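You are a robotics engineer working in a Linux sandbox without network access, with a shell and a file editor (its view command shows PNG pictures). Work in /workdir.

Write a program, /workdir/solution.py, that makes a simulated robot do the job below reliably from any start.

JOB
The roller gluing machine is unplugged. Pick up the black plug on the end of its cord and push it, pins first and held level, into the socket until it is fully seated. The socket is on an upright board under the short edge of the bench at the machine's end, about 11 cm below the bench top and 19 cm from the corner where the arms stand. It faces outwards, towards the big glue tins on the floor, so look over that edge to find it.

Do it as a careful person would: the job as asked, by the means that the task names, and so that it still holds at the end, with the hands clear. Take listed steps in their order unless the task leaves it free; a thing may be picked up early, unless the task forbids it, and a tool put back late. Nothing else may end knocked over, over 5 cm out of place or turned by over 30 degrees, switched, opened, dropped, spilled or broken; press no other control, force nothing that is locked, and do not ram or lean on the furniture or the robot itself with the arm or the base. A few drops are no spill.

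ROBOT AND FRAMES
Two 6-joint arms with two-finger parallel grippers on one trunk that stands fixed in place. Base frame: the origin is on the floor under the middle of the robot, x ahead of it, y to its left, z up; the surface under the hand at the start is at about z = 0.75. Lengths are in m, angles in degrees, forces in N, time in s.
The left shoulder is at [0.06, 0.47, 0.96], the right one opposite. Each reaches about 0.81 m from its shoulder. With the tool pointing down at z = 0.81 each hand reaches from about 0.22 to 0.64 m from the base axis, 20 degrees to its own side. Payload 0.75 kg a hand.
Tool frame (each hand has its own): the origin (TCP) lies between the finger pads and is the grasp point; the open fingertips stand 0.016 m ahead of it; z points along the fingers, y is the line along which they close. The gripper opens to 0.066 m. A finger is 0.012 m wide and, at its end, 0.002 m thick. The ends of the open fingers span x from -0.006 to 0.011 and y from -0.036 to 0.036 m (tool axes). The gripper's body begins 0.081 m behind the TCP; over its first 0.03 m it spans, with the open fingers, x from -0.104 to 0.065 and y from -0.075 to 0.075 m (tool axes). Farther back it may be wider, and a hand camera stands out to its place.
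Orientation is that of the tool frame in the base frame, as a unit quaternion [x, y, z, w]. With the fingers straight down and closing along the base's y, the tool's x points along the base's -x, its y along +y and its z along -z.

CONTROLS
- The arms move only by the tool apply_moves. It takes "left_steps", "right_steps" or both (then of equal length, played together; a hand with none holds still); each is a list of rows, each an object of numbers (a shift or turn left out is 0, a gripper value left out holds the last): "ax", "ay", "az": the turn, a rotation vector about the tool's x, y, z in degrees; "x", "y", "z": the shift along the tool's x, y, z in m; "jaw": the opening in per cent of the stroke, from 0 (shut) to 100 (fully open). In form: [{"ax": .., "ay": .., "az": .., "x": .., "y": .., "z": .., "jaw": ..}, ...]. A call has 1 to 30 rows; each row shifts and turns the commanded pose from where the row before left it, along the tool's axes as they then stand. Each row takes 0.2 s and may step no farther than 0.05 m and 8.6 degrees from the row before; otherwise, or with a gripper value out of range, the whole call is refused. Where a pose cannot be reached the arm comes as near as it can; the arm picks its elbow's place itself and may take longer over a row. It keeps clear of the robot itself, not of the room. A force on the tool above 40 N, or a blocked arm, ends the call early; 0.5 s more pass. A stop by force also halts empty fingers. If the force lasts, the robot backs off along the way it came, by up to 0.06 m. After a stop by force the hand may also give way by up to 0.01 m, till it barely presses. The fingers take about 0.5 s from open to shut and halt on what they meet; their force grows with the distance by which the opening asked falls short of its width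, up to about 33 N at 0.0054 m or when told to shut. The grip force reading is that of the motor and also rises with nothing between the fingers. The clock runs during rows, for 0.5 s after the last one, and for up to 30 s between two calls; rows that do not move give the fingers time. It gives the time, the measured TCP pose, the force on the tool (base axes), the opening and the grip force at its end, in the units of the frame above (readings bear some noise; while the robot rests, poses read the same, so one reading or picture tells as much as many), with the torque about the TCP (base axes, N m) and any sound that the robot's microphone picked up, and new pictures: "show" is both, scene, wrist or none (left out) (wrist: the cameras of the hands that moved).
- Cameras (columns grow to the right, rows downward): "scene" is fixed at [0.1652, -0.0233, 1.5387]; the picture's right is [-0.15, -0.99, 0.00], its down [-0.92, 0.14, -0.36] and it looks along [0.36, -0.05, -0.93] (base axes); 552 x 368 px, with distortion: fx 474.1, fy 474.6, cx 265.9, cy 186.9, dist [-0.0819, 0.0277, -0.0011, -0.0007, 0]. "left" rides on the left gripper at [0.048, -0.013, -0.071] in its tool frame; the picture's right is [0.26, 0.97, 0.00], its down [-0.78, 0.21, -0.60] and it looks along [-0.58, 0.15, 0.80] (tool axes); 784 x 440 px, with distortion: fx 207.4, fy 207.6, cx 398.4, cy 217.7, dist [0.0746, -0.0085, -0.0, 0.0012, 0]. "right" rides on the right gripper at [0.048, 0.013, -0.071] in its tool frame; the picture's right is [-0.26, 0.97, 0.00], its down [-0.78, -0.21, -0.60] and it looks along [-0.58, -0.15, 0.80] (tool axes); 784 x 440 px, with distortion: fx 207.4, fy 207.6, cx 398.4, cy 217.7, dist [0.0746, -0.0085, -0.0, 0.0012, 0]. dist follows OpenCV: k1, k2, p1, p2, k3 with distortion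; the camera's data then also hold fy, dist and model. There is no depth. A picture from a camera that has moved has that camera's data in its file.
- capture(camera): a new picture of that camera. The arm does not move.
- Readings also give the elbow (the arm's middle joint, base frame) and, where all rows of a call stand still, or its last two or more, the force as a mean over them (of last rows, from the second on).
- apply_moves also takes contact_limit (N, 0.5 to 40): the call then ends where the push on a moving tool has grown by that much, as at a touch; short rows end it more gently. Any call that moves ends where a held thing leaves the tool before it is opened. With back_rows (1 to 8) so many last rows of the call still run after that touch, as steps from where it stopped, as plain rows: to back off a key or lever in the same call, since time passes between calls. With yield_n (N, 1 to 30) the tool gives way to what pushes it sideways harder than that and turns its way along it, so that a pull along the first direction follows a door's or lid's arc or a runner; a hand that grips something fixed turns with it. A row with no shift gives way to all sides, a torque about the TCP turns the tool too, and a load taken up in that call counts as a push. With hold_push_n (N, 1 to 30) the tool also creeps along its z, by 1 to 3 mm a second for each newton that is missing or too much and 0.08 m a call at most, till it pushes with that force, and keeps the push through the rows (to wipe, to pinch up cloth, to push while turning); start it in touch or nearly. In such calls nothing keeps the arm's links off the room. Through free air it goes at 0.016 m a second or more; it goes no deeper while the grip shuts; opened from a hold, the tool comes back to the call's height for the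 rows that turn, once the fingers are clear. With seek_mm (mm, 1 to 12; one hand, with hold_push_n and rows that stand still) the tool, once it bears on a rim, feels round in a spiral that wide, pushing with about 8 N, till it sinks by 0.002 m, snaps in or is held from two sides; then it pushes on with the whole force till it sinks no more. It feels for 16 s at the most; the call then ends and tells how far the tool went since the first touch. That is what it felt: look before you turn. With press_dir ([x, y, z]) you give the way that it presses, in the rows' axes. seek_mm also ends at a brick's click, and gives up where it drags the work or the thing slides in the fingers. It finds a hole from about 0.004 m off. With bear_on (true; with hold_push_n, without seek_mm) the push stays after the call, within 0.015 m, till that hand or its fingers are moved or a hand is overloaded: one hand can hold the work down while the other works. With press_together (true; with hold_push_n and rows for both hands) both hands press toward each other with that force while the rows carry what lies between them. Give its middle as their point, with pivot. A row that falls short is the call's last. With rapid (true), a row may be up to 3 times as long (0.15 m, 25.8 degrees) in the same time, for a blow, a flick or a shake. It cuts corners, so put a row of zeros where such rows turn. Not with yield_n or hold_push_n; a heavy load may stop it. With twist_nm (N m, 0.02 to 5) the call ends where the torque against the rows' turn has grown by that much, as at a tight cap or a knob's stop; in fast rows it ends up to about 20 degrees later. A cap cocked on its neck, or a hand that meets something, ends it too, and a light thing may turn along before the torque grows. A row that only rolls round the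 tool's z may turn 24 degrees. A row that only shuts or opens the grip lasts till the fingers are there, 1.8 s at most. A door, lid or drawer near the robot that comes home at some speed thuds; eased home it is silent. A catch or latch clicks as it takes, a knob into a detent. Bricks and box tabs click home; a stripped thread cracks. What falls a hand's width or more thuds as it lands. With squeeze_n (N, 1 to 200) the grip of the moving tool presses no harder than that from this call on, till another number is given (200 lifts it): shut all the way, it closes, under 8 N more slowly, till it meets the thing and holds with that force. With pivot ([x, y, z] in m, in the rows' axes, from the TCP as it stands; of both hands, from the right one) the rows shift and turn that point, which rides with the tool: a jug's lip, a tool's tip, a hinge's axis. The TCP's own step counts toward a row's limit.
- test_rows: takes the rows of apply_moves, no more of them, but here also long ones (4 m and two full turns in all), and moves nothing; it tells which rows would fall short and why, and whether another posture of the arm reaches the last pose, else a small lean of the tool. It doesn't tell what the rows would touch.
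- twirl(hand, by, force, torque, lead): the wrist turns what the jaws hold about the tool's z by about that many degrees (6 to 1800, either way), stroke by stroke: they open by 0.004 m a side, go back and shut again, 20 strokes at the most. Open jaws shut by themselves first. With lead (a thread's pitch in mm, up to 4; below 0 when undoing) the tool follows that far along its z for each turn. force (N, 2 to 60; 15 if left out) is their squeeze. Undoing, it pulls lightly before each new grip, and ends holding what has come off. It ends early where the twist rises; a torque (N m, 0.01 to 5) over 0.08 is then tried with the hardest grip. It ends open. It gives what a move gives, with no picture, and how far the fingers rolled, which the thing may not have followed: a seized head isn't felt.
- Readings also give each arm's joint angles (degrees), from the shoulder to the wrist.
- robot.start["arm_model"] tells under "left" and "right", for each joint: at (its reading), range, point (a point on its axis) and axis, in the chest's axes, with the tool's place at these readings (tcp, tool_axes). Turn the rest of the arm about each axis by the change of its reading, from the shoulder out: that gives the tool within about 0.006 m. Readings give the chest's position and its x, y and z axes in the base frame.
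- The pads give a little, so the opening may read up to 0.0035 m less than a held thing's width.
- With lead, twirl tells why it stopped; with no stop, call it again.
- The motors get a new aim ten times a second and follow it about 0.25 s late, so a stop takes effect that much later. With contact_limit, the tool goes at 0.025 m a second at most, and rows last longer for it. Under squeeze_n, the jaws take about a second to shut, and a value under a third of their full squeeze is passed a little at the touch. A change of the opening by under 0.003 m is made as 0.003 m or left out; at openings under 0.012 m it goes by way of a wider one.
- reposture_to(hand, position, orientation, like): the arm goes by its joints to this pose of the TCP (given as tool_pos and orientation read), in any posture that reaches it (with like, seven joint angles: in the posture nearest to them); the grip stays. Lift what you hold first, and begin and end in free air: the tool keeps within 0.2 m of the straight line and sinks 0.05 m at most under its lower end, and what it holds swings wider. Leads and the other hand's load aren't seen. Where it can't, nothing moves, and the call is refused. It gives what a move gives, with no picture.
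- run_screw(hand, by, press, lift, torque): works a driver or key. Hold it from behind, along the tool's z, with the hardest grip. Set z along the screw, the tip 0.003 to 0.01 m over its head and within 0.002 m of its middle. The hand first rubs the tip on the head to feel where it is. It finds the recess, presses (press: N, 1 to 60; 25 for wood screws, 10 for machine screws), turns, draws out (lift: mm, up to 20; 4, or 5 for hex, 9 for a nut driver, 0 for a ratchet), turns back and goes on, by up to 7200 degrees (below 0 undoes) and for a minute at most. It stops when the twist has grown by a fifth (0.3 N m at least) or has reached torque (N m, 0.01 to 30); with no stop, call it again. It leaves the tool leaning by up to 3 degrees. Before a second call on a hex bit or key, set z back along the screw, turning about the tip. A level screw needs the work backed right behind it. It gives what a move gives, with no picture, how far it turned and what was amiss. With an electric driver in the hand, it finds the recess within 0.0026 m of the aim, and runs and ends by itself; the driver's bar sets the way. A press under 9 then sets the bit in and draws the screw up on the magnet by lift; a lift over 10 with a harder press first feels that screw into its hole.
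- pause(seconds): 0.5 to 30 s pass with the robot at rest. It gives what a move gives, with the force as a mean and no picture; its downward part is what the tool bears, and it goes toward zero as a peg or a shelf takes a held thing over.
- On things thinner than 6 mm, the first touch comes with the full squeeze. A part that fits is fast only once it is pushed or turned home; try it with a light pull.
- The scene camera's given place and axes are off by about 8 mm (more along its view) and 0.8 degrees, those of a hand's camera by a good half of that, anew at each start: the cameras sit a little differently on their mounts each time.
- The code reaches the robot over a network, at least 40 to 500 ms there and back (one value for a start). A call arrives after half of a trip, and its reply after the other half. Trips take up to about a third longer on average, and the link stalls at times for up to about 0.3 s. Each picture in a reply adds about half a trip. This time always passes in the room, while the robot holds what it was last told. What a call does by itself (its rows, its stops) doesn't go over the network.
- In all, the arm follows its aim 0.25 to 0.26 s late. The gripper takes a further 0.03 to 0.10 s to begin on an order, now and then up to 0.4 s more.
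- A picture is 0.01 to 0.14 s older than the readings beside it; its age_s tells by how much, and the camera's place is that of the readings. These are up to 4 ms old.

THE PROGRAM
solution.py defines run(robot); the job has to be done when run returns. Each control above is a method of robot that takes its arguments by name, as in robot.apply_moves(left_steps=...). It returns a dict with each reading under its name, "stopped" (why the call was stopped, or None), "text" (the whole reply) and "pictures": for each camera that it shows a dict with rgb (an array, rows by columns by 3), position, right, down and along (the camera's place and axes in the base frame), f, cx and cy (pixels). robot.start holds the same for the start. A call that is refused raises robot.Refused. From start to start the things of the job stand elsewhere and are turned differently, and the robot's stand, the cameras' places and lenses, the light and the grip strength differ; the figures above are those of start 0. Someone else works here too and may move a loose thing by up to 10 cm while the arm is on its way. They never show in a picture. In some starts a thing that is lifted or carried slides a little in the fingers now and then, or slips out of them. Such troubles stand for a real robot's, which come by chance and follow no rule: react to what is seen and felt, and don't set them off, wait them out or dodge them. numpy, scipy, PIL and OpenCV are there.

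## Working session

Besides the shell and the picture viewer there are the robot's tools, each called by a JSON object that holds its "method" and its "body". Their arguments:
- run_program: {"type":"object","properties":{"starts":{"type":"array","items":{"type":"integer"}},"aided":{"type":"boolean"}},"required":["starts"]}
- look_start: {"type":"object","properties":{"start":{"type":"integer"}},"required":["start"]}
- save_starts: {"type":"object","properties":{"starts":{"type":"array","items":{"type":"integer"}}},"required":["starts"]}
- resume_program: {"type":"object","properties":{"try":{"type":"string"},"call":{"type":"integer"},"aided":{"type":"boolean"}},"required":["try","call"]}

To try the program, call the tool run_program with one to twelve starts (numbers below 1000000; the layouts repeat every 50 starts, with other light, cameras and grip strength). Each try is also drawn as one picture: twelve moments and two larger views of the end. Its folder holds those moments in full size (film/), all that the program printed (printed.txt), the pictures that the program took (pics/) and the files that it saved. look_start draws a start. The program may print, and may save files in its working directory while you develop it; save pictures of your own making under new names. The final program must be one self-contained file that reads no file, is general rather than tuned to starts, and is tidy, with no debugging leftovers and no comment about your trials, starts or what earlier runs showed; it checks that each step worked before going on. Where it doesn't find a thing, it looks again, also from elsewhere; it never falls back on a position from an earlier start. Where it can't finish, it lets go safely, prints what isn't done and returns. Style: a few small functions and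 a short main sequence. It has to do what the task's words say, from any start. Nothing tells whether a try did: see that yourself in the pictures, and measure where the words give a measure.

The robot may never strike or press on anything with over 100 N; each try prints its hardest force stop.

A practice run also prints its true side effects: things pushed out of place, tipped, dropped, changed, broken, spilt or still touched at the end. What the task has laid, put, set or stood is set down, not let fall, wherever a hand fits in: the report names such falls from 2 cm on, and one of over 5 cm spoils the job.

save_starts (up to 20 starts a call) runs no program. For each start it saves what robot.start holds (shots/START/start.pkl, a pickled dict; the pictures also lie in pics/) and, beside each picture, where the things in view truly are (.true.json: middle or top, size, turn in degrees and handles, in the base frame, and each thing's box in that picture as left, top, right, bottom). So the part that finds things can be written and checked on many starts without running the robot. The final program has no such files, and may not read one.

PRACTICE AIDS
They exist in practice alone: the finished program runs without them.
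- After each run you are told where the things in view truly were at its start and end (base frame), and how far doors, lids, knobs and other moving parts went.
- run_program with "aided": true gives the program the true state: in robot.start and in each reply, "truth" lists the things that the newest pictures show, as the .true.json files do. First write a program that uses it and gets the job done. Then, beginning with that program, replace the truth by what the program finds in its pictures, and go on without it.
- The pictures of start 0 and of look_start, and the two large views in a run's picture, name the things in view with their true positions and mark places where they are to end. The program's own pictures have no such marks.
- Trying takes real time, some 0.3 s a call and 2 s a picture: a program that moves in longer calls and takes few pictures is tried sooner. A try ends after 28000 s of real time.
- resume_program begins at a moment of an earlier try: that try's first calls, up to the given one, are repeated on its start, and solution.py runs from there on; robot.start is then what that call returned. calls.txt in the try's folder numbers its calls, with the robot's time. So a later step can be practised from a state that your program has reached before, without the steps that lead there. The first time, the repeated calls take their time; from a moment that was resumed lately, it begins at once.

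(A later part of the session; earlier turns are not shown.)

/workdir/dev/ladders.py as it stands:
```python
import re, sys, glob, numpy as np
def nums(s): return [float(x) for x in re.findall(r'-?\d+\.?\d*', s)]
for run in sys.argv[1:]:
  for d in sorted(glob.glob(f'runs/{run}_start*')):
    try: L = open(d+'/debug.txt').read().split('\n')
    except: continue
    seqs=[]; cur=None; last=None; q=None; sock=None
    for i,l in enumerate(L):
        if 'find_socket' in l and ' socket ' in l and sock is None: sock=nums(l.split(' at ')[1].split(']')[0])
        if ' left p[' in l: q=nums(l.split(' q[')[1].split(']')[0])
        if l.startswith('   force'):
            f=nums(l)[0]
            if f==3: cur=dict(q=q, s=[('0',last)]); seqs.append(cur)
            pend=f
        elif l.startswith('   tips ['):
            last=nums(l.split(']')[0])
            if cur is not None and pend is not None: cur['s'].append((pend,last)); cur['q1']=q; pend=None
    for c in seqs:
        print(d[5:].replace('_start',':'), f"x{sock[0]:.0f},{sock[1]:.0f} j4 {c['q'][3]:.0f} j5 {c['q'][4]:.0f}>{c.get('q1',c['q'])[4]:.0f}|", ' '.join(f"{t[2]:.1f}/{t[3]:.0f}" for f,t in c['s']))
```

```bash
cd /workdir && cat > dev/push2.sh <<'E'
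# sh dev/push2.sh NNN_startS [lines]
grep -E "^   (finger|spot|tips 0)|TROUBLE|!!|push>press" runs/$1/debug.txt | sed 's/press_home>push>//; s/{.rest.: 2}//; s/ left p\[[^]]*\]//; s/  */ /g; s/ w0.0//; s/(left hand).*limit at//; s/(the readings.*one//' | awk '/finger/{f=$0; next} /press q/{print f, $0; next} {print}' | cut -c1-190 | head -${2:-40}
E
for s in 309 379; do echo == $s; sh dev/push2.sh 062_start$s; done; for s in 359 409; do echo == $s; sh dev/push2.sh 062_start$s 30; done;  python dev/ladders.py 062
```

```text
== 309
 tips 0.71 [-1. 0.6 -9.4 -0.6 0.5 1.2] T-10/92
 tips 0.77 [-1. 0.3 -9.9 -1.4 0.4 1.4] T-10/92
 spot [-5.5 -7.5]
 finger 6 [-0.2 1.1 37.5 2.9 -0.7 2. ]  c79 press q[ 45.7 69.2 65.8 57. 3.9 -94.1] lag[ 0.6 0. 0. 4.7 -0.1 -4.8] F[-4.1 5. 10.4] 
 finger 12 [-2.3 0.1 33.5 3. -0.4 1.9]  c80 press q[ 45.7 69.6 65.2 55.4 3.8 -92.2] lag[ 1.9 -0.1 -0.5 2.1 -0.1 -2.1] F[-4.5 10.4 15.8] 
 finger 17 [-1. 0.9 32.7 2.8 -0.7 1.8]  c81 press q[ 46.1 69.7 64.9 53.3 3.6 -90. ] lag[ 2.4 -0.2 -0.6 2.5 0.1 -2.5] F[-4.8 12.6 16.4] 
 finger 22 [-2.6 0.7 29.4 2.8 -0.5 1.7]  c82 press q[ 46.2 70. 64.4 49.9 3.7 -86.6] lag[ 3.3 -0.3 -0.9 3.7 -0.1 -3.6] F[-7.2 16.8 19.9] 
 finger 27 [-2.4 1.3 27.5 2.8 -0.5 1.6]  c83 press q[ 46.4 70.6 63.3 46.8 3.9 -83.3] lag[ 4.1 -0.8 -0.5 3.6 -0.2 -3.5] F[-5.6 18.4 18.4] 
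 !! 84 press>drive None snap []
 finger 32 [-0.9 1.5 24.6 2.6 -0.5 1.5]  c84 press q[ 46.5 70.8 62.9 44.6 3.8 -81.2] lag[ 5. -0.9 -0.9 2.7 -0.2 -2.3] F[-5.2 20.8 19.8] 
 tips 0.79 [ -0. -0.3 -19.3 -0.5 0.1 0.8] T-19/90
== 379
 tips 0.78 [ -0.8 0.3 -11.8 -0.7 0.3 1.2] T-12/92
 tips 0.78 [ -0.4 -0. -11.9 -1.6 -0. 1.1] T-12/92
 spot [-5.2 -7.4]
 finger 6 [ 1.4 0.8 34.6 2.1 -0.5 1.8]  c75 press q[ 44.2 68.8 66. 81.5 2.5 -108.5] lag[ 0.6 0.4 -0.4 0.1 0.1 -0. ] F[-0.1 3.9 7.4] 
 finger 12 [-1.6 0.7 31.9 2.3 0. 1.7]  c76 press q[ 44.2 68.9 65.7 82.8 2.4 -109.4] lag[ 1.6 0.4 -1. -1. 0.3 0.9] F[-1.5 11.1 15.1] 
 finger 17 [ 0.1 -1.3 30.4 1.8 -0.3 1.5]  c77 press q[ 44.1 69.1 64.9 75. 2.4 -101.5] lag[ 2.4 0. -0.8 7.9 0.6 -8.1] F[-1.9 15.2 18.4] 
 finger 22 [ 2.4 -2.1 29.2 1.7 -0.4 1.5]  c78 press q[ 44.1 69.2 64.9 78.3 2.4 -104.9] lag[ 3.2 -0.1 -1.5 -3.2 0.4 3.3] F[ 0.4 17.9 18.4] 
 finger 27 [ 2.4 -2.3 28.9 1.7 -0.3 1.3]  c79 press q[ 44.2 69.2 64.8 80.1 2.3 -106.6] lag[ 3.8 -0.3 -1.7 -1.6 0.9 1.5] F[ 0.5 20.3 17.8] 
 finger 32 [ 2.4 -2.6 28.2 1.5 -0.4 1.3]  c80 press q[ 44.2 69.3 64.5 75.9 2.5 -102.5] lag[ 4.5 -0.6 -1.9 4.3 1. -4.2] F[ 1.2 22.9 19.2] 
 !! 81 press>drive None snap []
 finger 38 [ 2.4 -2.7 27.2 1.5 -0.2 1.3]  c81 press q[ 44.2 69.5 63.8 78.5 2.8 -105.1] lag[ 5.4 -1. -1.7 -2.4 0.8 2.5] F[ 3.1 24.5 18.1] 
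 tips 0.78 [ -0.1 -0.7 -18.3 -0.6 0.5 0.9] T-19/90
== 359
 tips 0.71 [-0.9 0.8 -9.9 -0.5 0.3 1.5] T-10/92
 tips 0.71 [ -0.5 0.1 -10.4 -1.6 0. 1.3] T-10/92
 spot [-7.8 -9. ]
 finger 6 [-1. 1.3 34.8 0.7 -1.1 -0.7]  c75 press q[ 46.9 69.7 67.4 -10.2 -2.2 -26.1] lag[ 0.7 0.3 -0.1 -2.8 -0.5 2.6] F[-9. 18.1 10.8] 
 finger 12 [-2.1 1.5 32.7 0.5 -1. -0.8]  c76 press q[ 46.9 70.1 67.1 -15.6 -2.1 -20.8] lag[ 1.7 -0.1 -0.5 5.2 -0.8 -5.3] F[-9.9 24.8 12.1] 
 finger 17 [-3.4 4.8 32.2 0.6 -0.8 -0.6]  c77 press q[ 46.9 70.2 66.9 -14.7 -2. -21.5] lag[ 2.4 -0.3 -0.7 -1. -1.2 0.7] F[-9.2 31. 12.2] 
 finger 22 [-2.9 5.2 32.2 0.6 -1. -0.6]  c78 press q[ 47. 70.2 66.9 -18.6 -2.3 -17.5] lag[ 2.9 -0.2 -0.9 3.7 -1.1 -4. ] F[-7.4 33.5 14.1] 
 !! 79 press>drive stopped in row 3  40 N  []
 finger 27 [-4. 3.7 29.6 0.2 -0.7 -0.6]  c79 press q[ 46.9 70.5 66.2 -17.2 -2.1 -19.1] lag[0. 0. 0. 0. 0. 0.] F[-7.9 38.1 14.9] 
 tips 0.78 [ -0.2 0.2 -14.9 -0.5 0. 1. ] T-15/91
 tips 0.68 [ -0.2 0.1 -14.8 -0.6 -0. 0.9] T-15/91
 spot [-8. -9.]
 finger 6 [-2.1 -3. 32.3 1.4 -0.8 0. ]  c89 press q[ 46.7 69.2 66.9 -18.6 -2.1 -17.4] lag[ 0.8 0.7 -0.5 -0. -0.4 -0.5] F[-1.7 10.3 8. ] 
 finger 12 [ 2.4 -5.9 29.3 -0.2 -1.1 -0.8]  c90 press q[ 46.8 69.3 66.6 -13.4 -2.1 -22.6] lag[ 1.6 0.6 -1. -5.4 -0.5 5.1] F[-4.6 19.9 10.2] 
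 finger 17 [ 3. -6.7 27.9 -0.2 -1.1 -1.1]  c91 press q[ 46.9 69.5 66.4 -13.4 -2. -22.7] lag[ 2.4 0.5 -1.3 -0.3 -0.6 0. ] F[-11.1 33.2 12.6] 
 !! 92 press>drive stopped in row 3  40 N  []
 finger 22 [ 3.1 -6.6 27.3 -0.2 -1.1 -1.1]  c92 press q[ 46.8 69.6 66.2 -11.1 -1.9 -24.9] lag[0. 0. 0. 0. 0. 0.] F[-14.3 38.4 16.6] 
 tips 0.78 [ -0.3 -0.2 -15.3 -0.7 0. 1. ] T-15/91
 tips 0.66 [ 0.3 0.1 -16.2 -0.7 -0.1 0.5] T-15/91
 spot [-8. -9.]
 finger 6 [-2.5 -0.9 32.7 1.5 -0.9 0.6]  c102 press q[ 47. 69.2 66.7 -15.5 -1.8 -20.7] lag[ 0.5 0.7 -0.1 1.6 -0.5 -1.7] F[0.2 1. 3.6] 
 finger 12 [ 1.6 -6.9 26.6 0.1 -0.5 -0.8]  c103 press q[ 46.9 69.4 66.4 -16.4 -1.8 -19.5] lag[ 1.6 0.5 -1.3 0.9 -0.4 -1. ] F[-7.2 23.5 10.6] 
 finger 17 [ 2.6 -6.8 26.1 -0.1 -0.7 -0.8]  c104 press q[ 47. 69.5 66.3 -10.5 -1.8 -25.3] lag[ 2.2 0.5 -1.6 -6. -0.6 5.8] F[-9.7 30.9 12.7] 
 !! 105 press>drive stopped in row 2  40 N  []
 finger 22 [ 2.7 -6.7 26. -0. -0.8 -0.8]  c105 press q[ 46.9 69.6 66.1 -8.7 -1.6 -27. ] lag[0. 0. 0. 0. 0. 0.] F[ 3.8 -3.7 -1.5] 
 tips 0.79 [ 0.1 -0. -16. -0.7 -0.1 0.9] T-16/90
 tips 0.68 [ 0.2 0.1 -16.5 -0.5 0. 0.6] T-16/90
 spot [-8. -9.]
 finger 6 [-1.9 -2. 31.3 1.7 -0.9 0.4]  c114 press q[ 47.1 69.3 66.4 -15.9 -0.9 -19.9] lag[ 0.7 0.7 -0.5 8.5 -0.8 -8.3] F[-7.6 18.5 11.2] 
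 finger 12 [ 1.3 -5.8 28.4 0.8 -0.7 -0.5]  c115 press q[ 46.9 69.6 66.1 -17.5 -1.3 -17.9] lag[ 1.7 0.3 -0.9 1.7 -0.5 -1.8] F[-9.2 28.5 13.9] 
== 409
TROUBLE the plug cannot be held square to the socket
 tips 0.72 [-0.9 0.6 -9.8 -0.2 0.2 1. ] T-10/91
 tips 0.74 [ -0.6 0.3 -10.2 -1.2 -0.2 1. ] T-10/91
 spot [-9. -9.]
 finger 6 [-0.7 -1.4 35.7 1.7 -1.9 -0.6]  c203 press q[ 46.9 69.3 66.9 9.7 -0.3 -46.3] lag[ 0.7 0.7 -0.8 -6.5 -0.3 6.2] F[-12.5 14.8 10.8] 
 finger 12 [-0.7 -1.6 34. 1.5 -2. -0.8]  c204 press q[ 46.9 69.6 66.2 3. 0.2 -39.3] lag[ 1.6 0.4 -0.9 6.6 -0.6 -7.1] F[-17.5 22.7 11.8] 
 finger 17 [-0.2 -0.4 33.1 1.4 -2.1 -0.6]  c205 press q[ 47.2 69.7 66.1 3. 0.1 -39.5] lag[ 2.1 0.2 -1.2 -0.2 -0.8 0. ] F[-15.5 22.6 12.4] 
 !! 206 press>drive stopped in row 3  40 N  []
 finger 22 [-1.8 -0.7 30.5 1.3 -1.7 -0.8]  c206 press q[ 47. 70. 65.5 2.7 0.2 -39.2] lag[0. 0. 0. 0. 0. 0.] F[-21.2 32. 14.5] 
 tips 0.8 [ -0.5 0. -13.6 -0.9 0.1 1.3] T-14/91
 tips 0.74 [ -0.4 0. -14. -1.1 0.2 1.1] T-14/91
 spot [-8.9 -9. ]
 finger 6 [-1.2 -2.7 33.5 1. -1.3 -0.4]  c216 press q[ 47.2 69.2 66.5 18.9 -0.3 -55.5] lag[ 0.4 0.7 -0.3 -23.9 -0.5 23.7] F[-8.6 14.1 9.8] 
 finger 12 [-0.9 -4. 29.4 0.7 -1.2 -1. ]  c217 press q[ 47.1 69.9 65.1 -0.5 1.1 -35.9] lag[ 1.6 0.1 -0.3 19.4 -0.9 -19.6] F[-16.3 28.3 12.1] 
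 !! 218 press>drive stopped in row 3  40 N  []
 finger 17 [ 1.5 -1.6 29.5 1. -1.3 -0.4]  c218 press q[ 46.8 70.1 64.8 -1.3 1.1 -35.2] lag[0. 0. 0. 0. 0. 0.] F[-17.1 32.1 14.2] 
 tips 0.79 [ -0.3 0.2 -14.4 -0.8 0.1 1.2] T-15/91
 tips 0.76 [ 0. 0.1 -14.9 -1. 0.1 0.9] T-15/91
 spot [-9. -9.]
 finger 6 [-1.7 -3.7 32.2 1.1 -1.1 -0.4]  c231 press q[ 47.2 69.2 66.6 -0.4 -0.4 -36.1] lag[ 0.5 0.8 -0.9 -10.1 -0.1 10.1] F[-8.1 16.1 9.8] 
 finger 12 [-0.9 -4.4 29.7 0.6 -1. -1. ]  c232 press q[ 47.2 69.7 65.7 -6. 0. -30.1] lag[ 1.5 0.2 -0.8 5.7 -0.5 -6. ] F[-11.8 25.5 11.1] 
 !! 233 press>drive stopped in row 3  40 N  []
 finger 17 [ 0.8 -2.4 29. 0.5 -1.2 -0.8]  c233 press q[ 46.9 70. 65.3 24.9 0.2 -61. ] lag[0. 0. 0. 0. 0. 0.] F[-15.5 34.1 14.1] 
 tips 0.8 [ -0.4 0.1 -14.2 -1. 0.2 1.3] T-15/91
 tips 0.76 [ -0.2 0.1 -14.5 -1.3 0.2 1.1] T-15/91
 spot [-9. -9.]
 finger 6 [-1. -3.7 33.2 1.1 -1.1 -0.1]  c245 press q[ 47.2 69.2 66.5 -7.9 -0.1 -29.3] lag[ 0.5 0.8 -0.9 3.9 0.5 -3.3] F[-7.9 14. 10.1] 
 finger 12 [-0.9 -3.7 30.5 0.9 -0.4 -1.2]  c246 press q[ 47.2 69.5 66. -4.3 -0.2 -32.8] lag[ 1.5 0.5 -1.2 -3.3 -0.1 3.8] F[-10.7 22.6 11.6] 
 finger 17 [ 0.8 -3.8 29.3 0.6 -0.6 -1.4]  c247 press q[ 47.2 69.5 66. -7.3 0. -29.5] lag[ 2.1 0.5 -1.7 3.3 -0.2 -3. ] F[-13.3 31.7 12.1] 
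 !! 248 press>drive stopped in row 2  40 N  []
062:309 x502,-56 j4 83 j5 9>8| 0.2/-0 -1.6/0 -4.2/0 -5.7/-0 -6.8/-0 -8.4/0 -9.5/1
062:359 x501,-57 j4 7 j5 4>5| -1.8/-1 -1.9/-1 -3.3/0 -4.7/-1 -5.9/-1 -7.3/-1 -8.1/-1 -9.2/-1
062:379 x552,-34 j4 98 j5 6>5| -1.0/1 -2.5/1 -3.6/2 -4.8/0 -6.7/0 -9.0/-0 -11.5/0
062:409 x502,-57 j4 72 j5 19>27| -1.7/0 -2.7/2 -3.6/4 -3.5/5 -3.4/5 -3.3/6 -3.2/7 -3.2/7 -3.2/7 2.6/9
062:409 x502,-57 j4 106 j5 31>31| 0.7/7 0.0/18
062:409 x502,-57 j4 22 j5 5>5| 0.0/-0 -1.2/-0 -2.4/0 -4.8/1 -6.3/0 -6.7/0 -7.2/0 -7.9/0 -9.1/0
```

```bash
cd /workdir && ls && wc -l src/*.py && cat src/c_arm.py
```

```text
build.sh
debug.txt
dev
pics
runs
shots
solution.py
solution_final_060.py.bak
src
src_024
src_025
src_030
src_031
src_034
src_036
src_039
src_042
src_043
src_044
src_047
src_050
src_052
src_054
src_055
src_058
src_060
start0
summ.py
  111 src/a_geometry.py
  181 src/b_vision.py
  192 src/c_arm.py
  487 src/d_job.py
    9 src/x_setdown.py
   37 src/y_stress.py
   53 src/z_debug.py
 1070 total


# ---------------------------------------------------------------- moving

STIFFNESS = np.array([2.8, 3.2, 4.0, 1.5, 2.0, 1.0])    # N m for each degree that a joint is off its aim
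SAG = np.array([0.1, 0.9, -0.15, 0, 0.25, 0])           # degrees by which a joint rests beyond its aim
FRICTION = np.array([0.25, 1.35, 0.35, 0, 0.4, 0])      # degrees of aim that pass before a bending joint follows
JOINTS = [0, 1, 3, 4, 5, 6]
STRETCHED = 50


class Chain:
    """The kinematics of one arm."""

    def __init__(self, start, side):
        model = start["arm_model"][side]
        chest = pose(np.transpose(start["chest axes"]), start["chest position"])
        self.zero = np.array(model["at"])[JOINTS]
        self.low, self.high = np.array(model["range"])[JOINTS].T
        self.axes = unit(np.array(model["axis"])[JOINTS] @ chest[:3, :3].T)
        self.points = carry(chest, model["point"])[JOINTS]
        self.end = chest @ pose(Rotation.from_matrix(np.transpose(model["tool_axes"])).as_matrix(), model["tcp"])

    def forward(self, joints):
        """The tool's pose and the Jacobian."""
        link, axes, points = np.eye(4), [], []
        spins = Rotation.from_rotvec(self.axes * (joints - self.zero)[:, None], degrees=True).as_matrix()
        for axis, point, spin in zip(self.axes, self.points, spins):
            axes.append(link[:3, :3] @ axis)
            points.append(carry(link, point))
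            link = link @ pose(spin, point - spin @ point)
        tool = link @ self.end
        return tool, np.vstack([np.cross(axes, tool[:3, 3] - points).T, np.transpose(axes)])

    def solve(self, goal, joints):
        """The joints near the given ones that put the tool at goal, or None."""
        for _ in range(60):
            tool, jac = self.forward(joints)
            miss = np.r_[goal[:3, 3] - tool[:3, 3], Rotation.from_matrix(goal[:3, :3] @ tool[:3, :3].T).as_rotvec()]
            if np.abs(miss).max() < 1e-5:
                return joints
            step = np.degrees(np.linalg.solve(jac.T @ jac + 1e-5 * np.eye(6), jac.T @ miss))
            joints = joints + step * min(1, 20 / np.abs(step).max())
            joints[2] = max(joints[2], 3)
        return None

    def postures(self, goal):
        """All elbow-up postures for goal within the joints' ranges."""
        here, there = (np.degrees(np.arctan2(*(at[:3, 3] - self.points[0])[1::-1])) for at in (self.end, goal))
        first = self.solve(goal, np.array([self.zero[0] + self.axes[0, 2] * (there - here), 40, 70, 0, 50, 0]))
        if first is None:
            return []
        both = [first, first * (1, 1, 1, 1, -1, 1) + (0, 0, 0, 180, 0, 180)]
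        both = [(joints + 180) % 360 - 180 for joints in both]
        return [joints for joints in both if np.all((self.low < joints) & (joints < self.high))]


class Trouble(Exception):
    """A step did not work."""


def insist(worked, otherwise):
    if not worked:
        raise Trouble(otherwise)


class Arm(Chain):
    """One arm: moves planned in its joints, with their friction allowed for, and its hand's camera."""

    def __init__(self, robot, side):
        super().__init__(robot.start, side)
        self.robot, self.side = robot, side
        self.lead = np.array([FRICTION, -FRICTION]) - SAG
        self.mount, self.mount_score, self.brightest = None, 0, robot.start["pictures"][side]["rgb"]
        self.held, self.first_held, self.taken_at, self.other, self.clicked = None, None, None, None, False
        self.halt(robot.start)

    def note(self, reply):
        self.reply = reply
        axes = Rotation.from_quat(reply[self.side + "_orientation"]).as_matrix()
        self.tool = pose(axes, reply[self.side + "_tool_pos"])
        self.width = reply[self.side + "_width"]
        angles = np.array(reply[self.side + "_joint angles"], float)[JOINTS]
        joints = self.solve(self.tool, angles)
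        self.joints = angles if joints is None else joints

    def halt(self, reply):
        """At the start and after a stop of either arm, the rows count from where the tool stands."""
        self.note(reply)
        self.sent = self.joints

    def nearest(self, goal, held, joints, damping=0.1, slack=1e-6):
        """The joints near the given ones that bring what the tool holds nearest to goal, its place before its turn."""
        def misses(trial):
            miss = between(goal, self.forward(trial)[0] @ held)
            return np.r_[3 * miss[:3] / MM, miss[3:], damping * (trial - joints)]

        low, high = self.low + 0.4, np.clip(joints, self.high - 0.05 - np.maximum(self.lead[0], 0.2), self.high) + slack
        return least_squares(misses, np.clip(joints, low, high), bounds=(low, high), xtol=1e-6).x

    def drive(self, aims, jaw=None, rest=0, stride=0.04, **options):
        """Leads the joints' aims straight to new ones; tells whether the move ran to its end."""
        aims = np.clip(aims, self.low + 0.05, self.high - 0.05)
        for count in itertools.count(1):
            path = [self.forward(joints)[0] for joints in np.linspace(self.sent, aims, count + 1)]
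            steps = np.array([between(a, b) for a, b in zip(path, path[1:])])
            if np.all(np.linalg.norm(steps.reshape(-1, 2, 3), axis=2) < (stride, 7.5)):
                break
        rows = [dict(zip(("x", "y", "z", "ax", "ay", "az"), map(float, step))) for step in steps] + [{}] * rest
        if jaw is not None:
            rows[0]["jaw"] = jaw
        for part in np.array_split(rows, (len(rows) + 29) // 30):
            self.note(self.robot.apply_moves(**{self.side + "_steps": list(part)}, **options))
            self.clicked |= "snap" in str(self.reply.get("heard"))
            if self.reply["stopped"]:
                self.other.halt(self.reply)
            if self.reply["stopped"] or "out of reach" in self.reply["text"]:
                self.halt(self.reply)
                return False
        self.sent = aims
        return True

    def lead_to(self, joints, **options):
        """One move to these joints, aiming past them by what each joint is known to lag."""
        before, miss = self.joints, joints - self.joints
        there = np.abs(miss) < np.minimum(FRICTION, 0.08)
        done = self.drive(np.where(there, self.sent, joints + np.where(miss > 0, *self.lead)), **options)
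        lag = np.clip(self.sent - self.joints, -2 * FRICTION - SAG, 2 * FRICTION - SAG)
        for lead, way in zip(self.lead, (1, -1)) if done else ():
            followed = way * (self.joints - before) > 0.1
            learnt = np.where(followed, (lead + lag) / 2, way * np.maximum(way * lead, way * lag))
            lead[:] = np.where(way * miss > 0.08, learnt, lead)
        return done

    def reach(self, joints, within=1.0, **options):
        """Moves to these joints and, given a tolerance (m), corrects till the tool rests that near.
        With the elbow nearly straight, friction alone can read as a blow, so it goes on there while it gains ground."""
        to_go = np.inf
        for _ in range(5):
            done = self.lead_to(joints, **options)
            off = np.linalg.norm(between(self.tool, self.forward(joints)[0])[:3])
            before, to_go = to_go, np.abs(joints - self.joints)[:3].sum()
            if off < within if done else self.joints[2] > STRETCHED or to_go > before - 0.5:
                break
        return done or off < 0.004

    def go(self, goal, held=np.eye(4), near=None, damping=0.1, **options):
        """Moves what the tool holds to goal, in the posture that it has or in one near the given joints."""
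        return self.reach(self.nearest(goal, held, self.joints if near is None else near, damping), **options)

    def press(self, goal, held, force):
        """Aims the joints so that what the tool holds, held up short of goal, pushes with the force (N, base axes).
        A joint at the end of its range is given slack here, lest the others' aims bend the push aside."""
        joints = self.nearest(goal, held, self.joints, 0.5, slack=2)
        tool, jac = self.forward(joints)
        torques = jac.T @ np.r_[force, np.cross(tool[:3, :3] @ held[:3, 3], force)]
        onward = self.nearest(shift(*0.005 * unit(force)) @ goal, held, joints, 0.5, slack=2) - joints
        return self.drive(joints + np.where(onward > -0.02, *self.lead) + torques / STIFFNESS, rest=2)

    def relax(self):
        return self.drive(self.joints - SAG, rest=1)

    def grip(self, jaw):
        self.drive(self.sent, jaw=jaw, rest=2)
        self.held = None

    def take(self, held, narrowest, widest):
        """Shuts the fingers on a thing at this pose in the tool's frame; tells whether they met it."""
        self.grip(0)
        if narrowest < self.width < widest:
            self.held, self.first_held, self.taken_at, self.clicked = held, held, self.joints, False
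        return self.holds()

    def holds(self):
        return self.held is not None and self.width > 0.006

    def look(self, calibrate=False):
        """A picture from the hand. The open fingertips show how the camera really sits on the hand;
        each pixel's brightest value over all such pictures sets them off against a light ground."""
        self.drive(self.sent, show="wrist")
        picture = self.reply["pictures"][self.side]
        view = View(picture)
        if calibrate:
            self.brightest = np.maximum(self.brightest, picture["rgb"])
            tips = View({**picture, "rgb": self.brightest})
            score, seen = tips.find(finger_shape(self.width, -20), self.tool, 0.018, (0.3, 0.3, 0.3))
            if score > self.mount_score:
                self.mount, self.mount_score = inv(seen) @ view.place, score
        if self.mount is not None:
            view.place = self.tool @ self.mount
        view.hidden = view.cover([carry(self.tool, part) for part in fingers(self.width, 16, -60)], 3)
        return view
```

```bash
cd /workdir && cat src/d_job.py
```

```text
# ---------------------------------------------------------------- finding the socket and the plug

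FACING = turn(x=-90)           # the socket faces +y; a plug turned like this has its cord up
HAND_OVER = turn(z=195)        # the plug upright, its cord towards the left hand
ON_BOTH_PINS = [turn(x=tilt) for tilt in (-45, 0, 25, 45)]                     # how the plug may rest on the bench
ON_ONE_PIN = [turn(x=tilt) @ turn(y=way * roll)
              for tilt, roll in ((24, 28), (18, 48), (5, 68), (-32, 35)) for way in (1, -1)]
TAKING, PLUGGING = (44, 50, 74, 75, 44, 110), (38, 33, 95, 46, 20, -61)        # postures of the left arm
RESTING = np.array([4, -16, 118, 0, 77, 4])
RAISING = np.array([0, -12, 0, 0, 0, 0])
SURVEY = turn(z=45) @ turn(y=160) @ shift(0.03, 0, -0.13)                      # the right tool, looking at the origin


def find_socket(left):
    """Looks back under the bench's edge, from further places if need be."""
    guesses = [shift(x, y, BENCH - 0.11) @ FACING
               for x in np.arange(0.33, 0.64, 0.025) for y in np.arange(-0.12, 0.12, 0.015)]
    for place in ((0.46, 0.13, 0.75), (0.40, 0.14, 0.72), (0.52, 0.14, 0.72), (0.46, 0.19, 0.78)):
        left.go(shift(*place) @ turn(x=-15) @ HAND_OVER @ boot_grip(50, 30), near=TAKING, jaw=100)
        view = left.look(calibrate=True)
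        score, socket = best(view.find(SOCKET, at, 0.015, (5, 5, 5)) for at in view.search(SOCKET, guesses, 16, keep=3))
        if score > 0.6:
            return socket
    raise Trouble("the socket was not found")


def right_way_round(view, corner, plug):
    """The body looks the same end for end. The boot tells which end is which, and cannot point into the bench."""
    def evidence(at):
        _, tilt, roll = Rotation.from_matrix(at[:3, :3]).as_euler("ZXY", degrees=True)
        in_bench = tilt + abs(roll) / 4 > 36 and carry(at, BOOT)[:, 1].max() < corner[1] - 0.008
        return boot_showing(view, at) - 0.6 * in_bench

    other = plug @ turn(z=180)
    return other if evidence(other) > evidence(plug) + 0.15 else plug


def plug_on_bench(view, corner, spots, spread, expected=None):
    """The plug in a view of the bench, as expected or resting anyhow at one of the spots; or None."""
    turns = [turn(z=yaw) @ stance for yaw in range(0, 360, 20) for stance in ON_BOTH_PINS + ON_ONE_PIN]
    fits = [view.find(PLUG, shift(*spot), spread, (15, 6, 10), turns) for spot in spots]
    if expected is not None:
        score, plug = view.find(PLUG, expected, 0.025, (8, 8, 8))
        fits.append((score + 0.05, plug))
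    score, plug = best((score - ((at[2, 3] - LYING) / 0.06) ** 2, at) for score, at in fits)
    return right_way_round(view, corner, plug) if score > 0.55 else None


def find_plug(robot, left, right, corner):
    """The plug as the right hand sees it, and a test for what stands round it."""
    scene = View(robot.capture(camera="scene")["pictures"]["scene"])
    scene.hidden = scene.cover([carry(arm.tool, HAND) for arm in (left, right)])
    seen = plug_on_bench(scene, corner, dark_spots(scene, corner), 0.008)
    spots = [shift(*corner + step, LYING) for step in ((0.13, -0.1), (0.05, -0.18), (0.19, -0.03))]
    for spot in spots if seen is None else [seen] + spots:
        right.go(shift(*spot[:3, 3]) @ SURVEY, near=(45, 40, 70, 0, 60, 0), damping=0.01, jaw=100)
        view = right.look(calibrate=True)
        plug = plug_on_bench(view, corner, dark_spots(view, corner), 0.025, seen)
        if plug is not None:
            if spot is seen and np.linalg.norm((plug - seen)[:2, 3]) < 0.05:
                scene.place = shift(*(plug - seen)[:3, 3]) @ scene.place
            return plug, clutter_test(scene, corner, plug[:3, 3])
    raise Trouble("the plug was not found")


def follow(view, shape, guess, spread, name):
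    """A thing that should be near the guess; searched for more widely if it is not."""
    found = view.find(shape, guess, spread, (5, 5, 5))
    if found[0] < 0.65:
        turns = [turn(*by) for by in itertools.product((-14, 0, 14), repeat=3) if np.count_nonzero(by) < 3]
        score, at = view.find(shape, guess, spread + 0.008, (8, 8, 8), turns)
        found = best([found, (score - 0.05, at)])
    if found[0] < 0.5:
        raise Trouble(f"the {name} is not where it should be")
    return found[1]


# ---------------------------------------------------------------- picking the plug up and handing it over

BODY_GRIPS = [*itertools.product((-60, -45, -30, 0, 10, 20, 30, 45, 60, 72), (0, -12, 12, -25, 25)),
              *itertools.product((15, 30), (-70, 70))]


def body_grip(lean, side, flip):
    """The right tool in the plug's frame: across the body, leaning away from the cord, from behind or from a side.
    From far round a side it takes the body's nose, clear of the pins."""
    axes = turn(y=side) @ turn(x=-lean) @ aim((0, 0, -1), (0, flip, 0))
    return shift(y=0.005 if abs(side) < 45 else 0.014) @ axes @ shift(-0.003, 0, -0.007)


def boot_grip(rise, swing):
    """The left tool in the plug's frame: across the cord's boot, slanting towards the body."""
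    along = (turn(y=-swing) @ turn(x=rise))[:3, :3] @ (0, 0, -1)
    return shift(0, -0.0235, 0) @ aim(along, (0, 1, 0)) @ shift(-0.008, 0, -0.016)


def usable_boot_grips(left, socket):
    """The best grip first. The farther the socket, the more the hand has to point along the arm;
    pointing more than that takes the wrist towards its stops."""
    grips = []
    for grip, spare in ((boot_grip(50, 30), 3), (boot_grip(46, 35), 3), (boot_grip(43, 42), -np.inf)):
        joints = left.nearest(socket @ shift(z=0.02), inv(grip), PLUGGING, 0.01)
        if joints[3] % 180 < 140 if grips else left.high[1] - joints[1] > spare:
            grips.append(grip)
    return grips


def choose_meeting(left, socket, grip):
    """Where the plug changes hands: over the bench's end, and well within the left arm's reach."""
    for nearer, yaw in ((0.06, 0), (0.075, 5), (0.09, 10), (0.105, 15)):
        meeting = shift(socket[0, 3] - nearer, socket[1, 3] - 0.10, BENCH + 0.07) @ turn(z=yaw) @ HAND_OVER
        if left.high[1] - left.nearest(meeting, inv(grip), TAKING, 0.01)[1] > 7:
            break
    return meeting


def strain(joints):
    """How hard a posture is on the arm: 0 when it is well within its reach."""
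    _, shoulder, elbow, _, wrist, roll = joints
    return np.maximum(0, (shoulder - 67, 45 - elbow, 18 - elbow, 15 - wrist, abs(roll) - 165)) @ (9, 0.6, 3, 3, 3)


def crowding(cluttered, tool):
    """How low the hand's corners and open fingertips hang over the bench and over the things on it."""
    corners, tips = carry(tool, HAND_CORNERS), carry(tool, OPEN_TIPS)
    height, lowest_tip = (corners[:, 2] - BENCH) / MM, (tips[:, 2].min() - BENCH) / MM
    over_things = 0.5 * cluttered(corners) @ np.maximum(170 - height, 0)
    return over_things + 2 * max(0, 60 - height.min()) + 20 * max(0, 30 - height.min(), 8 - lowest_tip)


def rated_postures(arm, tool, cluttered):
    return [(strain(joints) + crowding(cluttered, tool), joints) for joints in arm.postures(tool)]


def cord_up(plug):
    return plug[2, 1] < -0.4


def destinations(plug, meeting, lean, side, flip):
    """Where a grip can take the plug: a cost, the pose, and whether it changes hands there.
    A grip that leaves the left hand no room only serves to put the plug where a better grip reaches it."""
    if abs(side) > 45:
        return [(0, shift(-0.06, 0, 0.02) @ meeting @ turn(x=-6) @ turn(y=-side / 3), True)]
    tightness = max(0, 20 - lean - side / 4) * (3 if flip > 0 else 1.25)
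    if tightness <= 30:
        return [(tightness, meeting @ turn(y=-side / 3), True)]
    nearer = shift(*meeting[:3, 3] + (-0.04, 0.02, -0.02))
    stance = turn(z=-60) @ turn(x=-45) if cord_up(plug) else turn(z=heading(plug, 0) + 10) @ turn(x=12)
    return [(100 + abs(yaw), nearer @ turn(z=yaw) @ stance, False) for yaw in (0, -30, 30)]


def choose_body_grip(right, plug, cluttered, meeting, wound):
    """The grip, the postures for taking and giving, and whether the plug changes hands. The cord unwinds on the way."""
    choices = []
    for (lean, side), flip in itertools.product(BODY_GRIPS, (1, -1)):
        grip, slant = body_grip(lean, side, flip), 9 * abs(side) ** 0.5 + 0.2 * abs(lean - 25)
        for tightness, goal, changes_hands in destinations(plug, meeting, lean, side, flip):
            unwind = heading(goal, wound) - heading(plug, wound)
            ends = [rated_postures(right, at @ grip, cluttered) for at in (plug, goal)]
            for (taking, take), (giving, give) in itertools.product(*ends):
                winds = abs((give - take) @ (1, 0, 0, 0, 0, -1) - unwind) > 180
                choices.append((slant + tightness + taking + giving + 90 * winds, grip, take, give, changes_hands))
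    insist(choices, "the plug is out of reach")
    return min(choices, key=lambda choice: choice[0])[1:]


def hover(right, tool, posture, height):
    """Takes the open hand to a height over this pose; gives the view from there."""
    insist(right.go(shift(z=height) @ tool, near=posture, stride=0.02), "the right hand met something")
    return right.look(calibrate=True)


def carry_low(right, joints):
    """Takes the plug to these joints, level and low over the bench."""
    height = right.forward(joints)[0][2, 3]
    for step in np.linspace(right.joints, joints, 4)[1:]:
        tool, jac = right.forward(step)
        rise = max(height - tool[2, 3], BENCH + 0.05 - carry(tool, HAND_CORNERS)[:, 2].min())
        step[1] += np.degrees(rise / jac[2, 1])
        insist(right.holds() and right.reach(step, stride=0.02) and right.holds(), "the plug left the right hand")


def pick_up(right, plug, cluttered, corner, meeting, wound):
    """Takes the plug by its body and holds it out. It plans anew if the plug looks otherwise from near."""
    for _ in range(3):
        grip, take, give, changes_hands = choose_body_grip(right, plug, cluttered, meeting, wound)
        _p('grip', _grip(grip), take, give, changes_hands)
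        right.reach(take + RAISING)
        view = hover(right, plug @ grip, take, 0.05)
        planned, plug = plug, plug_on_bench(view, corner, [plug[:3, 3]], 0.012, plug)
        insist(plug is not None, "the plug is not where it was")
        if np.linalg.norm(between(planned, plug)[3:]) < 18:
            break
        right.reach(right.joints + RAISING)
    plug = follow(hover(right, plug @ grip, take, 0.02), PLUG, plug, 0.006, "plug")
    insist(right.go(plug @ grip, within=0.002, stride=0.015), "the right hand met something")
    across = np.abs(grip[:3, 1]) @ np.ptp(BODY, axis=0)
    insist(right.take(inv(grip), 0.022, across + 0.004), "the plug was not gripped")
    insist(right.go(shift(z=0.04) @ right.tool, stride=0.015), "the plug was not lifted")
    carry_low(right, give)
    if not changes_hands:
        right.taken_at = right.joints
        raise Trouble("the plug had to be put within better reach")


def plug_on_offer(view, right, guess, spread):
    """The plug between the right fingers or on the bench, as the left hand sees it."""
    in_front = fingers(right.width + 0.001, 16, -60) if right.holds() else []
    shape = PLUG + [(carry(inv(right.held), part), None) for part in in_front]
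    turns = [turn(z=yaw) @ turn(x=tilt) for yaw in (-7, 0, 7) for tilt in (-16, -8, 0, 8, 16)]
    score, plug = view.find(shape, guess, spread, (6, 6, 6), turns)
    return plug if score > 0.65 else follow(view, shape, guess, spread + 0.01, "plug")


def check_hold(left, grip, degrees):
    """Sees how the plug sits in the left hand, which has to be within so many degrees of the grip."""
    insist(left.holds(), "the plug left the left hand")
    left.held = inv(left.tool) @ follow(left.look(), PLUG, left.tool @ left.held, 0.006, "plug")
    _p('   held', between(inv(grip), left.held) * (1e3, 1e3, 1e3, 1, 1, 1))
    insist(np.linalg.norm(between(inv(grip), left.held)[3:]) < degrees, "the plug sits askew in the left hand")


def take_boot(left, right, plug, grip, posture):
    """The left hand closes in on the plug, picture by picture, and takes it by the boot.
    The fingers come narrow and from above, so that their tips do not catch a cord that curls sideways."""
    for back, spread, jaw in ((0.08, 0.05, 100), (0.045, 0.012, 38), (0.02, 0.006, 38)):
        done = left.go(plug @ grip @ shift(0.007, 0, -back), near=posture, damping=0.01, stride=back / 2, jaw=jaw)
        insist(done, "the left hand met something")
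        plug = plug_on_offer(left.look(calibrate=back > 0.05), right, plug, spread)
    for _ in range(4):
        insist(left.go(plug @ grip, within=0.001, stride=0.01), "the left hand met something")
        plug = plug_on_offer(left.look(), right, plug, 0.004)
        _p('   boot', between(plug @ grip, left.tool) * (1e3, 1e3, 1e3, 1, 1, 1))
        if np.linalg.norm(between(plug @ grip, left.tool)[:3]) < 0.0025:
            break
    insist(left.take(inv(left.tool) @ plug, 0.008, 0.012), "the boot was not gripped")


def direct_grip(left, plug, cluttered, grips):
    """If the plug's boot points up within the left hand's easy reach, a grip and a posture for it; else None."""
    for grip in grips if cord_up(plug) else ():
        for cost, posture in rated_postures(left, plug @ grip, cluttered):
            if cost < 40 and posture[2] > 42:
                return grip, posture
    return None


def fetch(left, right, plug, cluttered, corner, meeting, wound, grips):
    """Gets the plug into the left hand, as a rule by way of the right one; gives the grip."""
    direct = direct_grip(left, plug, cluttered, grips)
    grip, posture = direct or (grips[0], TAKING)
    _p('DIRECT', direct and direct[1])
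    if direct:
        for arm, joints in ((right, RESTING), (left, left.joints + RAISING), (left, posture + RAISING)):
            insist(arm.reach(joints), "a hand met something")
        take_boot(left, right, plug, grip, posture)
    else:
        pick_up(right, plug, cluttered, corner, meeting, wound)
        take_boot(left, right, right.tool @ right.held, grip, posture)
        right.grip(100)
        right.go(right.tool @ shift(z=-0.06))
        right.reach(RESTING)
    check_hold(left, grip, 15)
    return grip


def set_down(arm):
    """Lowers the held plug on to the bench as it was taken: turned otherwise, its cord would twist it over."""
    plug = arm.forward(arm.taken_at)[0] @ arm.first_held
    plug = shift(z=BENCH - carry(plug, np.vstack([BODY] + PINS))[:, 2].min()) @ plug
    if np.abs(arm.joints - arm.taken_at).max() > 3:
        arm.reach(arm.taken_at + RAISING / 2, stride=0.02)
    arm.go(shift(z=-0.003) @ plug, arm.held, stride=0.01)


def clear_hands(left, right):
    """Puts a held plug back on the bench, and takes both hands up and away, open."""
    if left.tool[2, 3] < BENCH:
        left.go(shift(y=0.05) @ left.tool, damping=0.5, stride=0.01)
        left.go(shift(z=0.16) @ left.tool, stride=0.02)
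    for arm, jaw in ((left, 45), (right, 100)):
        if arm.holds():
            set_down(arm)
        arm.grip(jaw)
        arm.go(arm.tool @ shift(z=-0.05), damping=0.5, stride=0.015)
        arm.reach(arm.joints + RAISING)
        arm.reach(RESTING)


# ---------------------------------------------------------------- plugging in

ENTRIES = np.array([(-0.2, 0), (-0.2, -0.6), (0.5, 0), (-0.9, 0), (-0.2, 0.8)]) * MM        # aims at the holes
CLOSE_FIT = (2, 2, 1.5, 1.5, 1, 1)        # pixels within which edges count, round by round, when the guess is good


def plug_in_fingers(view, left):
    """The plug held by its boot. Between flat pads it swings two ways but hardly slides, unless the picture says so."""
    guess, pads = left.tool @ left.held, GRIPPED @ aim((0, 1, 0), left.held[1, :3])
    shape = [(carry(inv(pads), part), weight) for part, weight in PLUG]
    score, at = view.fit(shape, guess @ pads, guess @ pads, (0.0002, 0.0005, 0.0005, 2, 0.5, 3), CLOSE_FIT)
    _p('   pads', round(score, 2), between(guess @ pads, at) * (1e3, 1e3, 1e3, 1, 1, 1))
    slid_score, slid = view.find(PLUG, guess, 0.004, (5, 5, 5))
    score, plug = best([(score, at @ inv(pads)), (slid_score - 0.07, slid)])
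    return plug if score > 0.55 else follow(view, PLUG, guess, 0.004, "plug")


def track(view, socket):
    """The socket with its holes hidden. Its rim alone tells its pose poorly, so it is held to the last sight."""
    score, at = view.fit(SOCKET, socket, socket, [0.001] * 3 + [0.3] * 3, CLOSE_FIT)
    _p('   track', round(score, 2), between(socket, at) * (1e3, 1e3, 1e3, 1, 1, 1))
    return at if score > 0.6 else follow(view, SOCKET, socket, 0.004, "socket")


def sight(left, socket, spread=None):
    """Sees the held plug and the socket in one picture; gives the socket and the pin tips' shift and turn from it."""
    insist(left.holds(), "the plug left the left hand")
    view = left.look()
    plug = plug_in_fingers(view, left)
    left.held = inv(left.tool) @ plug
    view.hidden |= view.cover([carry(plug, part) for part in [BODY, BOOT] + PINS], 3)
    socket = follow(view, SOCKET, socket, spread, "socket") if spread else track(view, socket)
    _p('   tips', between(socket, plug @ PIN_TIPS) * (1e3, 1e3, 1e3, 1, 1, 1), _depth())
    return socket, between(socket, plug @ PIN_TIPS)


def least_yaw(left):
    """The plug may have rolled between the pads.
    Turned less than this about its cord, it would take the hand into the bench's edge."""
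    along = left.held[2, :3]
    return np.degrees(np.arctan2(along[0], -along[2])) - 45


def line_up(left, socket, miss, entry):
    """Steers the pin tips to the mouths of the holes, picture by picture; gives the last sight."""
    for _ in range(10):
        yaw = max(0, least_yaw(left))
        gap, lined_up = miss[2], np.hypot(*miss[:2] - entry) < 0.002 and np.linalg.norm(miss[3:] - (0, yaw, 0)) < 6
        if gap < (0.0008 if lined_up else -0.003):
            break
        goal = shift(*entry, -0.0015 if lined_up and gap < 0.003 else max(0.6 * gap - 0.001, 0.001)) @ turn(y=yaw)
        left.go(socket @ goal, left.held @ PIN_TIPS, damping=0.1 if gap > 0.008 else 0.5, stride=0.01)
        socket, miss = sight(left, socket)
    return socket, miss


def urge(left, socket, miss, entry, force):
    """Pushes the pins in, or draws them out, and gives a new sight. Once the holes' mouths guide them, the plug rolls
    between the pads, and the hand keeps the boot behind them. Past the mouths it pushes along the line down to them,
    the steeper the more the plug noses down."""
    past_mouths, pitch = miss[2] < -0.003, np.clip(miss[3], 0, 6)
    tips = shift(*miss[:2] if past_mouths else entry, miss[2])
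    if miss[2] > -0.0012:
        goal, held = tips @ turn(y=max(0, least_yaw(left))), PIN_TIPS
        way = socket[:3, :3] @ (0, 0, -1)
    else:
        goal = tips @ inv(PIN_TIPS) @ GRIPPED
        held = GRIPPED @ turn(x=-miss[3] * (force < 0), y=-max(miss[4], least_yaw(left)))
        way = (socket @ turn(y=miss[4]))[:3, :3] @ (0, 0.7 + 0.11 * pitch if past_mouths else 0.2 * pitch, -1)
    left.press(socket @ goal, left.held @ held, force * way)
    _p('   force', force)
    return sight(left, socket)


def slide_in(left, socket, miss, entry):
    """Pushes ever harder while the plug stays about level, and draws back if that fails;
    gives the socket, and whether the pins now bear the plug."""
    for force in (3, 5, 7, 9, 11, 13, 15, 18):
        if miss[2] > -0.009 and (force <= 7 or miss[2] < -0.003) and miss[3] < 7.5:
            socket, miss = urge(left, socket, miss, entry, force)
    for force in (-3, -6, -9, -12) if miss[2] > -0.0065 else ():
        if miss[2] < -0.003:
            socket, miss = urge(left, socket, miss, entry, force)
    return socket, miss[2] < -0.004


def start_pins(left, socket, grip):
    """Carries the plug over the edge and gets its pins into the holes.
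    Each run comes from above and afar, so that no joint has to turn back against its friction near the holes."""
    past_edge = left.nearest(shift(0, 0.07, 0.16) @ socket, left.held, PLUGGING, 0.01)
    for joints in (left.joints, past_edge):
        insist(left.reach(joints + RAISING / 2, stride=0.02), "the plug was not carried")
    check_hold(left, grip, 22)
    for entry in ENTRIES:
        for rise, gap, spread in ((0.04, 0.06, 0.03), (0.015, 0.03, 0.01), (0.005, 0.014, 0.01)):
            goal = socket @ shift(0, -rise, gap) @ turn(y=max(0, least_yaw(left)))
            insist(left.go(goal, left.held @ PIN_TIPS, stride=0.012), "the plug was not carried")
            socket, miss = sight(left, socket, spread)
        insist(np.linalg.norm(miss[3:]) < 12, "the plug cannot be held square to the socket")
        socket, entered = slide_in(left, *line_up(left, socket, miss, entry), entry)
        if entered:
            return socket
        left.go(socket @ shift(z=0.015), left.held @ PIN_TIPS, damping=0.5, stride=0.01)
    raise Trouble("the pins did not go into the holes")


def inspect(left, socket):
    """The socket, and how far the back of the plug in it stands off its face. Looks from farther back if need be."""
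    for _ in range(3):
        view = left.look()
        fingers_alone = view.hidden
        view.hidden = view.hidden | view.cover([carry(socket, block((-20, 20), (-45, 22), (0, 42), 5))])
        seen = view.find(SOCKET, socket, 0.01, (3, 3, 3))[1]
        view.hidden = fingers_alone
        guesses = [seen @ shift(z=z) for z in np.arange(0.012, 0.03, 0.003)]
        score, plug = best(view.fit(PLUG, at, at, (0.0005, 0.001, 0.003, 2, 2, 2), (2, 1.5, 1, 1)) for at in guesses)
        _p('   tips', round(score, 2), between(seen, plug @ PIN_TIPS) * (1e3, 1e3, 1e3, 1, 1, 1), _depth())
        if score > 0.45:
            return seen, between(seen, plug)[2] + 0.012
        left.go(shift(0, 0.012, 0.005) @ left.tool, damping=0.5)
    raise Trouble("the plug did not stay in the socket")


def push(left, socket, tip, back):
    """Pushes on the plug's back with shut fingertips, as near its middle as the arm reaches and towards its pins,
    ever harder till it clicks, and backs off open."""
    farthest = left.forward(left.nearest(socket @ shift(z=0.025), tip, left.joints, 0.2))[0] @ tip
    spot = socket @ shift(*np.clip(between(socket, farthest)[:2], -0.009, 0.009))
    way = unit(carry(socket, (0, 0, -0.008)) - carry(spot, (0, 0, back)))
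    _p('   spot', between(socket, spot)[:2] * 1000)
    left.grip(0)
    if left.width > 0.003:
        left.grip(100)
    else:
        left.go(spot @ shift(z=back + 0.003), tip, within=0.002, stride=0.01, damping=0.2)
        for force in (6, 12, 17, 22, 27, 32, 38):
            off = between(spot, left.tool @ tip)
            _p('   finger', force, off * (1e3, 1e3, 1e3, 1, 1, 1))
            if np.hypot(*off[:2]) > 0.01 or not left.press(spot @ shift(z=off[2]), tip, force * way) or left.clicked:
                break
        left.relax()
    left.go(shift(-0.005, 0.025, 0.01) @ left.tool, stride=0.01, damping=0.5)
    left.grip(100)


def press_home(left, socket, grip):
    """Lets go of the boot, which lies too far from the pins' line for a firm push, and pushes the plug's back."""
    left.relax()
    left.grip(45)
    left.go(shift(-0.015, 0.04, 0.015) @ left.tool, stride=0.01, damping=0.5)
    tip = inv(aim(grip[:3, 2], (0, 1, 1)) @ shift(0.002, 0, -0.016))        # rolled so that the hand clears the bench
    left.go(socket @ shift(0, -0.01, 0.065), tip, damping=0.2, jaw=100)
    socket, back = inspect(left, socket)
    for _ in range(8):
        left.go(socket @ shift(z=back + 0.018), tip, stride=0.01, damping=0.2)
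        socket, back = inspect(left, socket)
        push(left, socket, tip, back)
        socket, back = inspect(left, socket)
        if left.clicked and back < 0.028:
            return
    raise Trouble("the plug is in the socket but did not click home")


def fetch_and_start(robot, left, right, socket, grips):
    """Gets the pins into the socket; after a mishap it clears the hands and begins again."""
    corner, meeting = socket[:2, 3] - (0.19, 0), choose_meeting(left, socket, grips[0])
    wound = 150        # within half a turn of this heading, the plug turns without putting a loop in its cord
    for tries_left in range(8, -1, -1):
        try:
            plug, cluttered = find_plug(robot, left, right, corner)
            wound = (heading(plug, wound) + heading(meeting, wound)) / 2
            grip = fetch(left, right, plug, cluttered, corner, meeting, wound, grips)
            return start_pins(left, socket, grip)
        except Trouble as trouble:
            _p('TROUBLE', trouble)
            if not tries_left:
                raise
            print(f"Once more: {trouble}.")
            clear_hands(left, right)
            socket = find_socket(left)


def run(robot):
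    left, right = Arm(robot, "left"), Arm(robot, "right")
    left.other, right.other = right, left
    try:
        right.reach(RESTING)
        socket = find_socket(left)
        grips = usable_boot_grips(left, socket)
        socket = fetch_and_start(robot, left, right, socket, grips)
        press_home(left, socket, grips[0])
        left.go(shift(-0.03, 0.06, 0.08) @ left.tool, damping=0.5)
        print("The plug is seated in the socket.")
    except (Trouble, robot.Refused) as trouble:
        print(f"The plug is not seated: {trouble}.")
        clear_hands(left, right)
```

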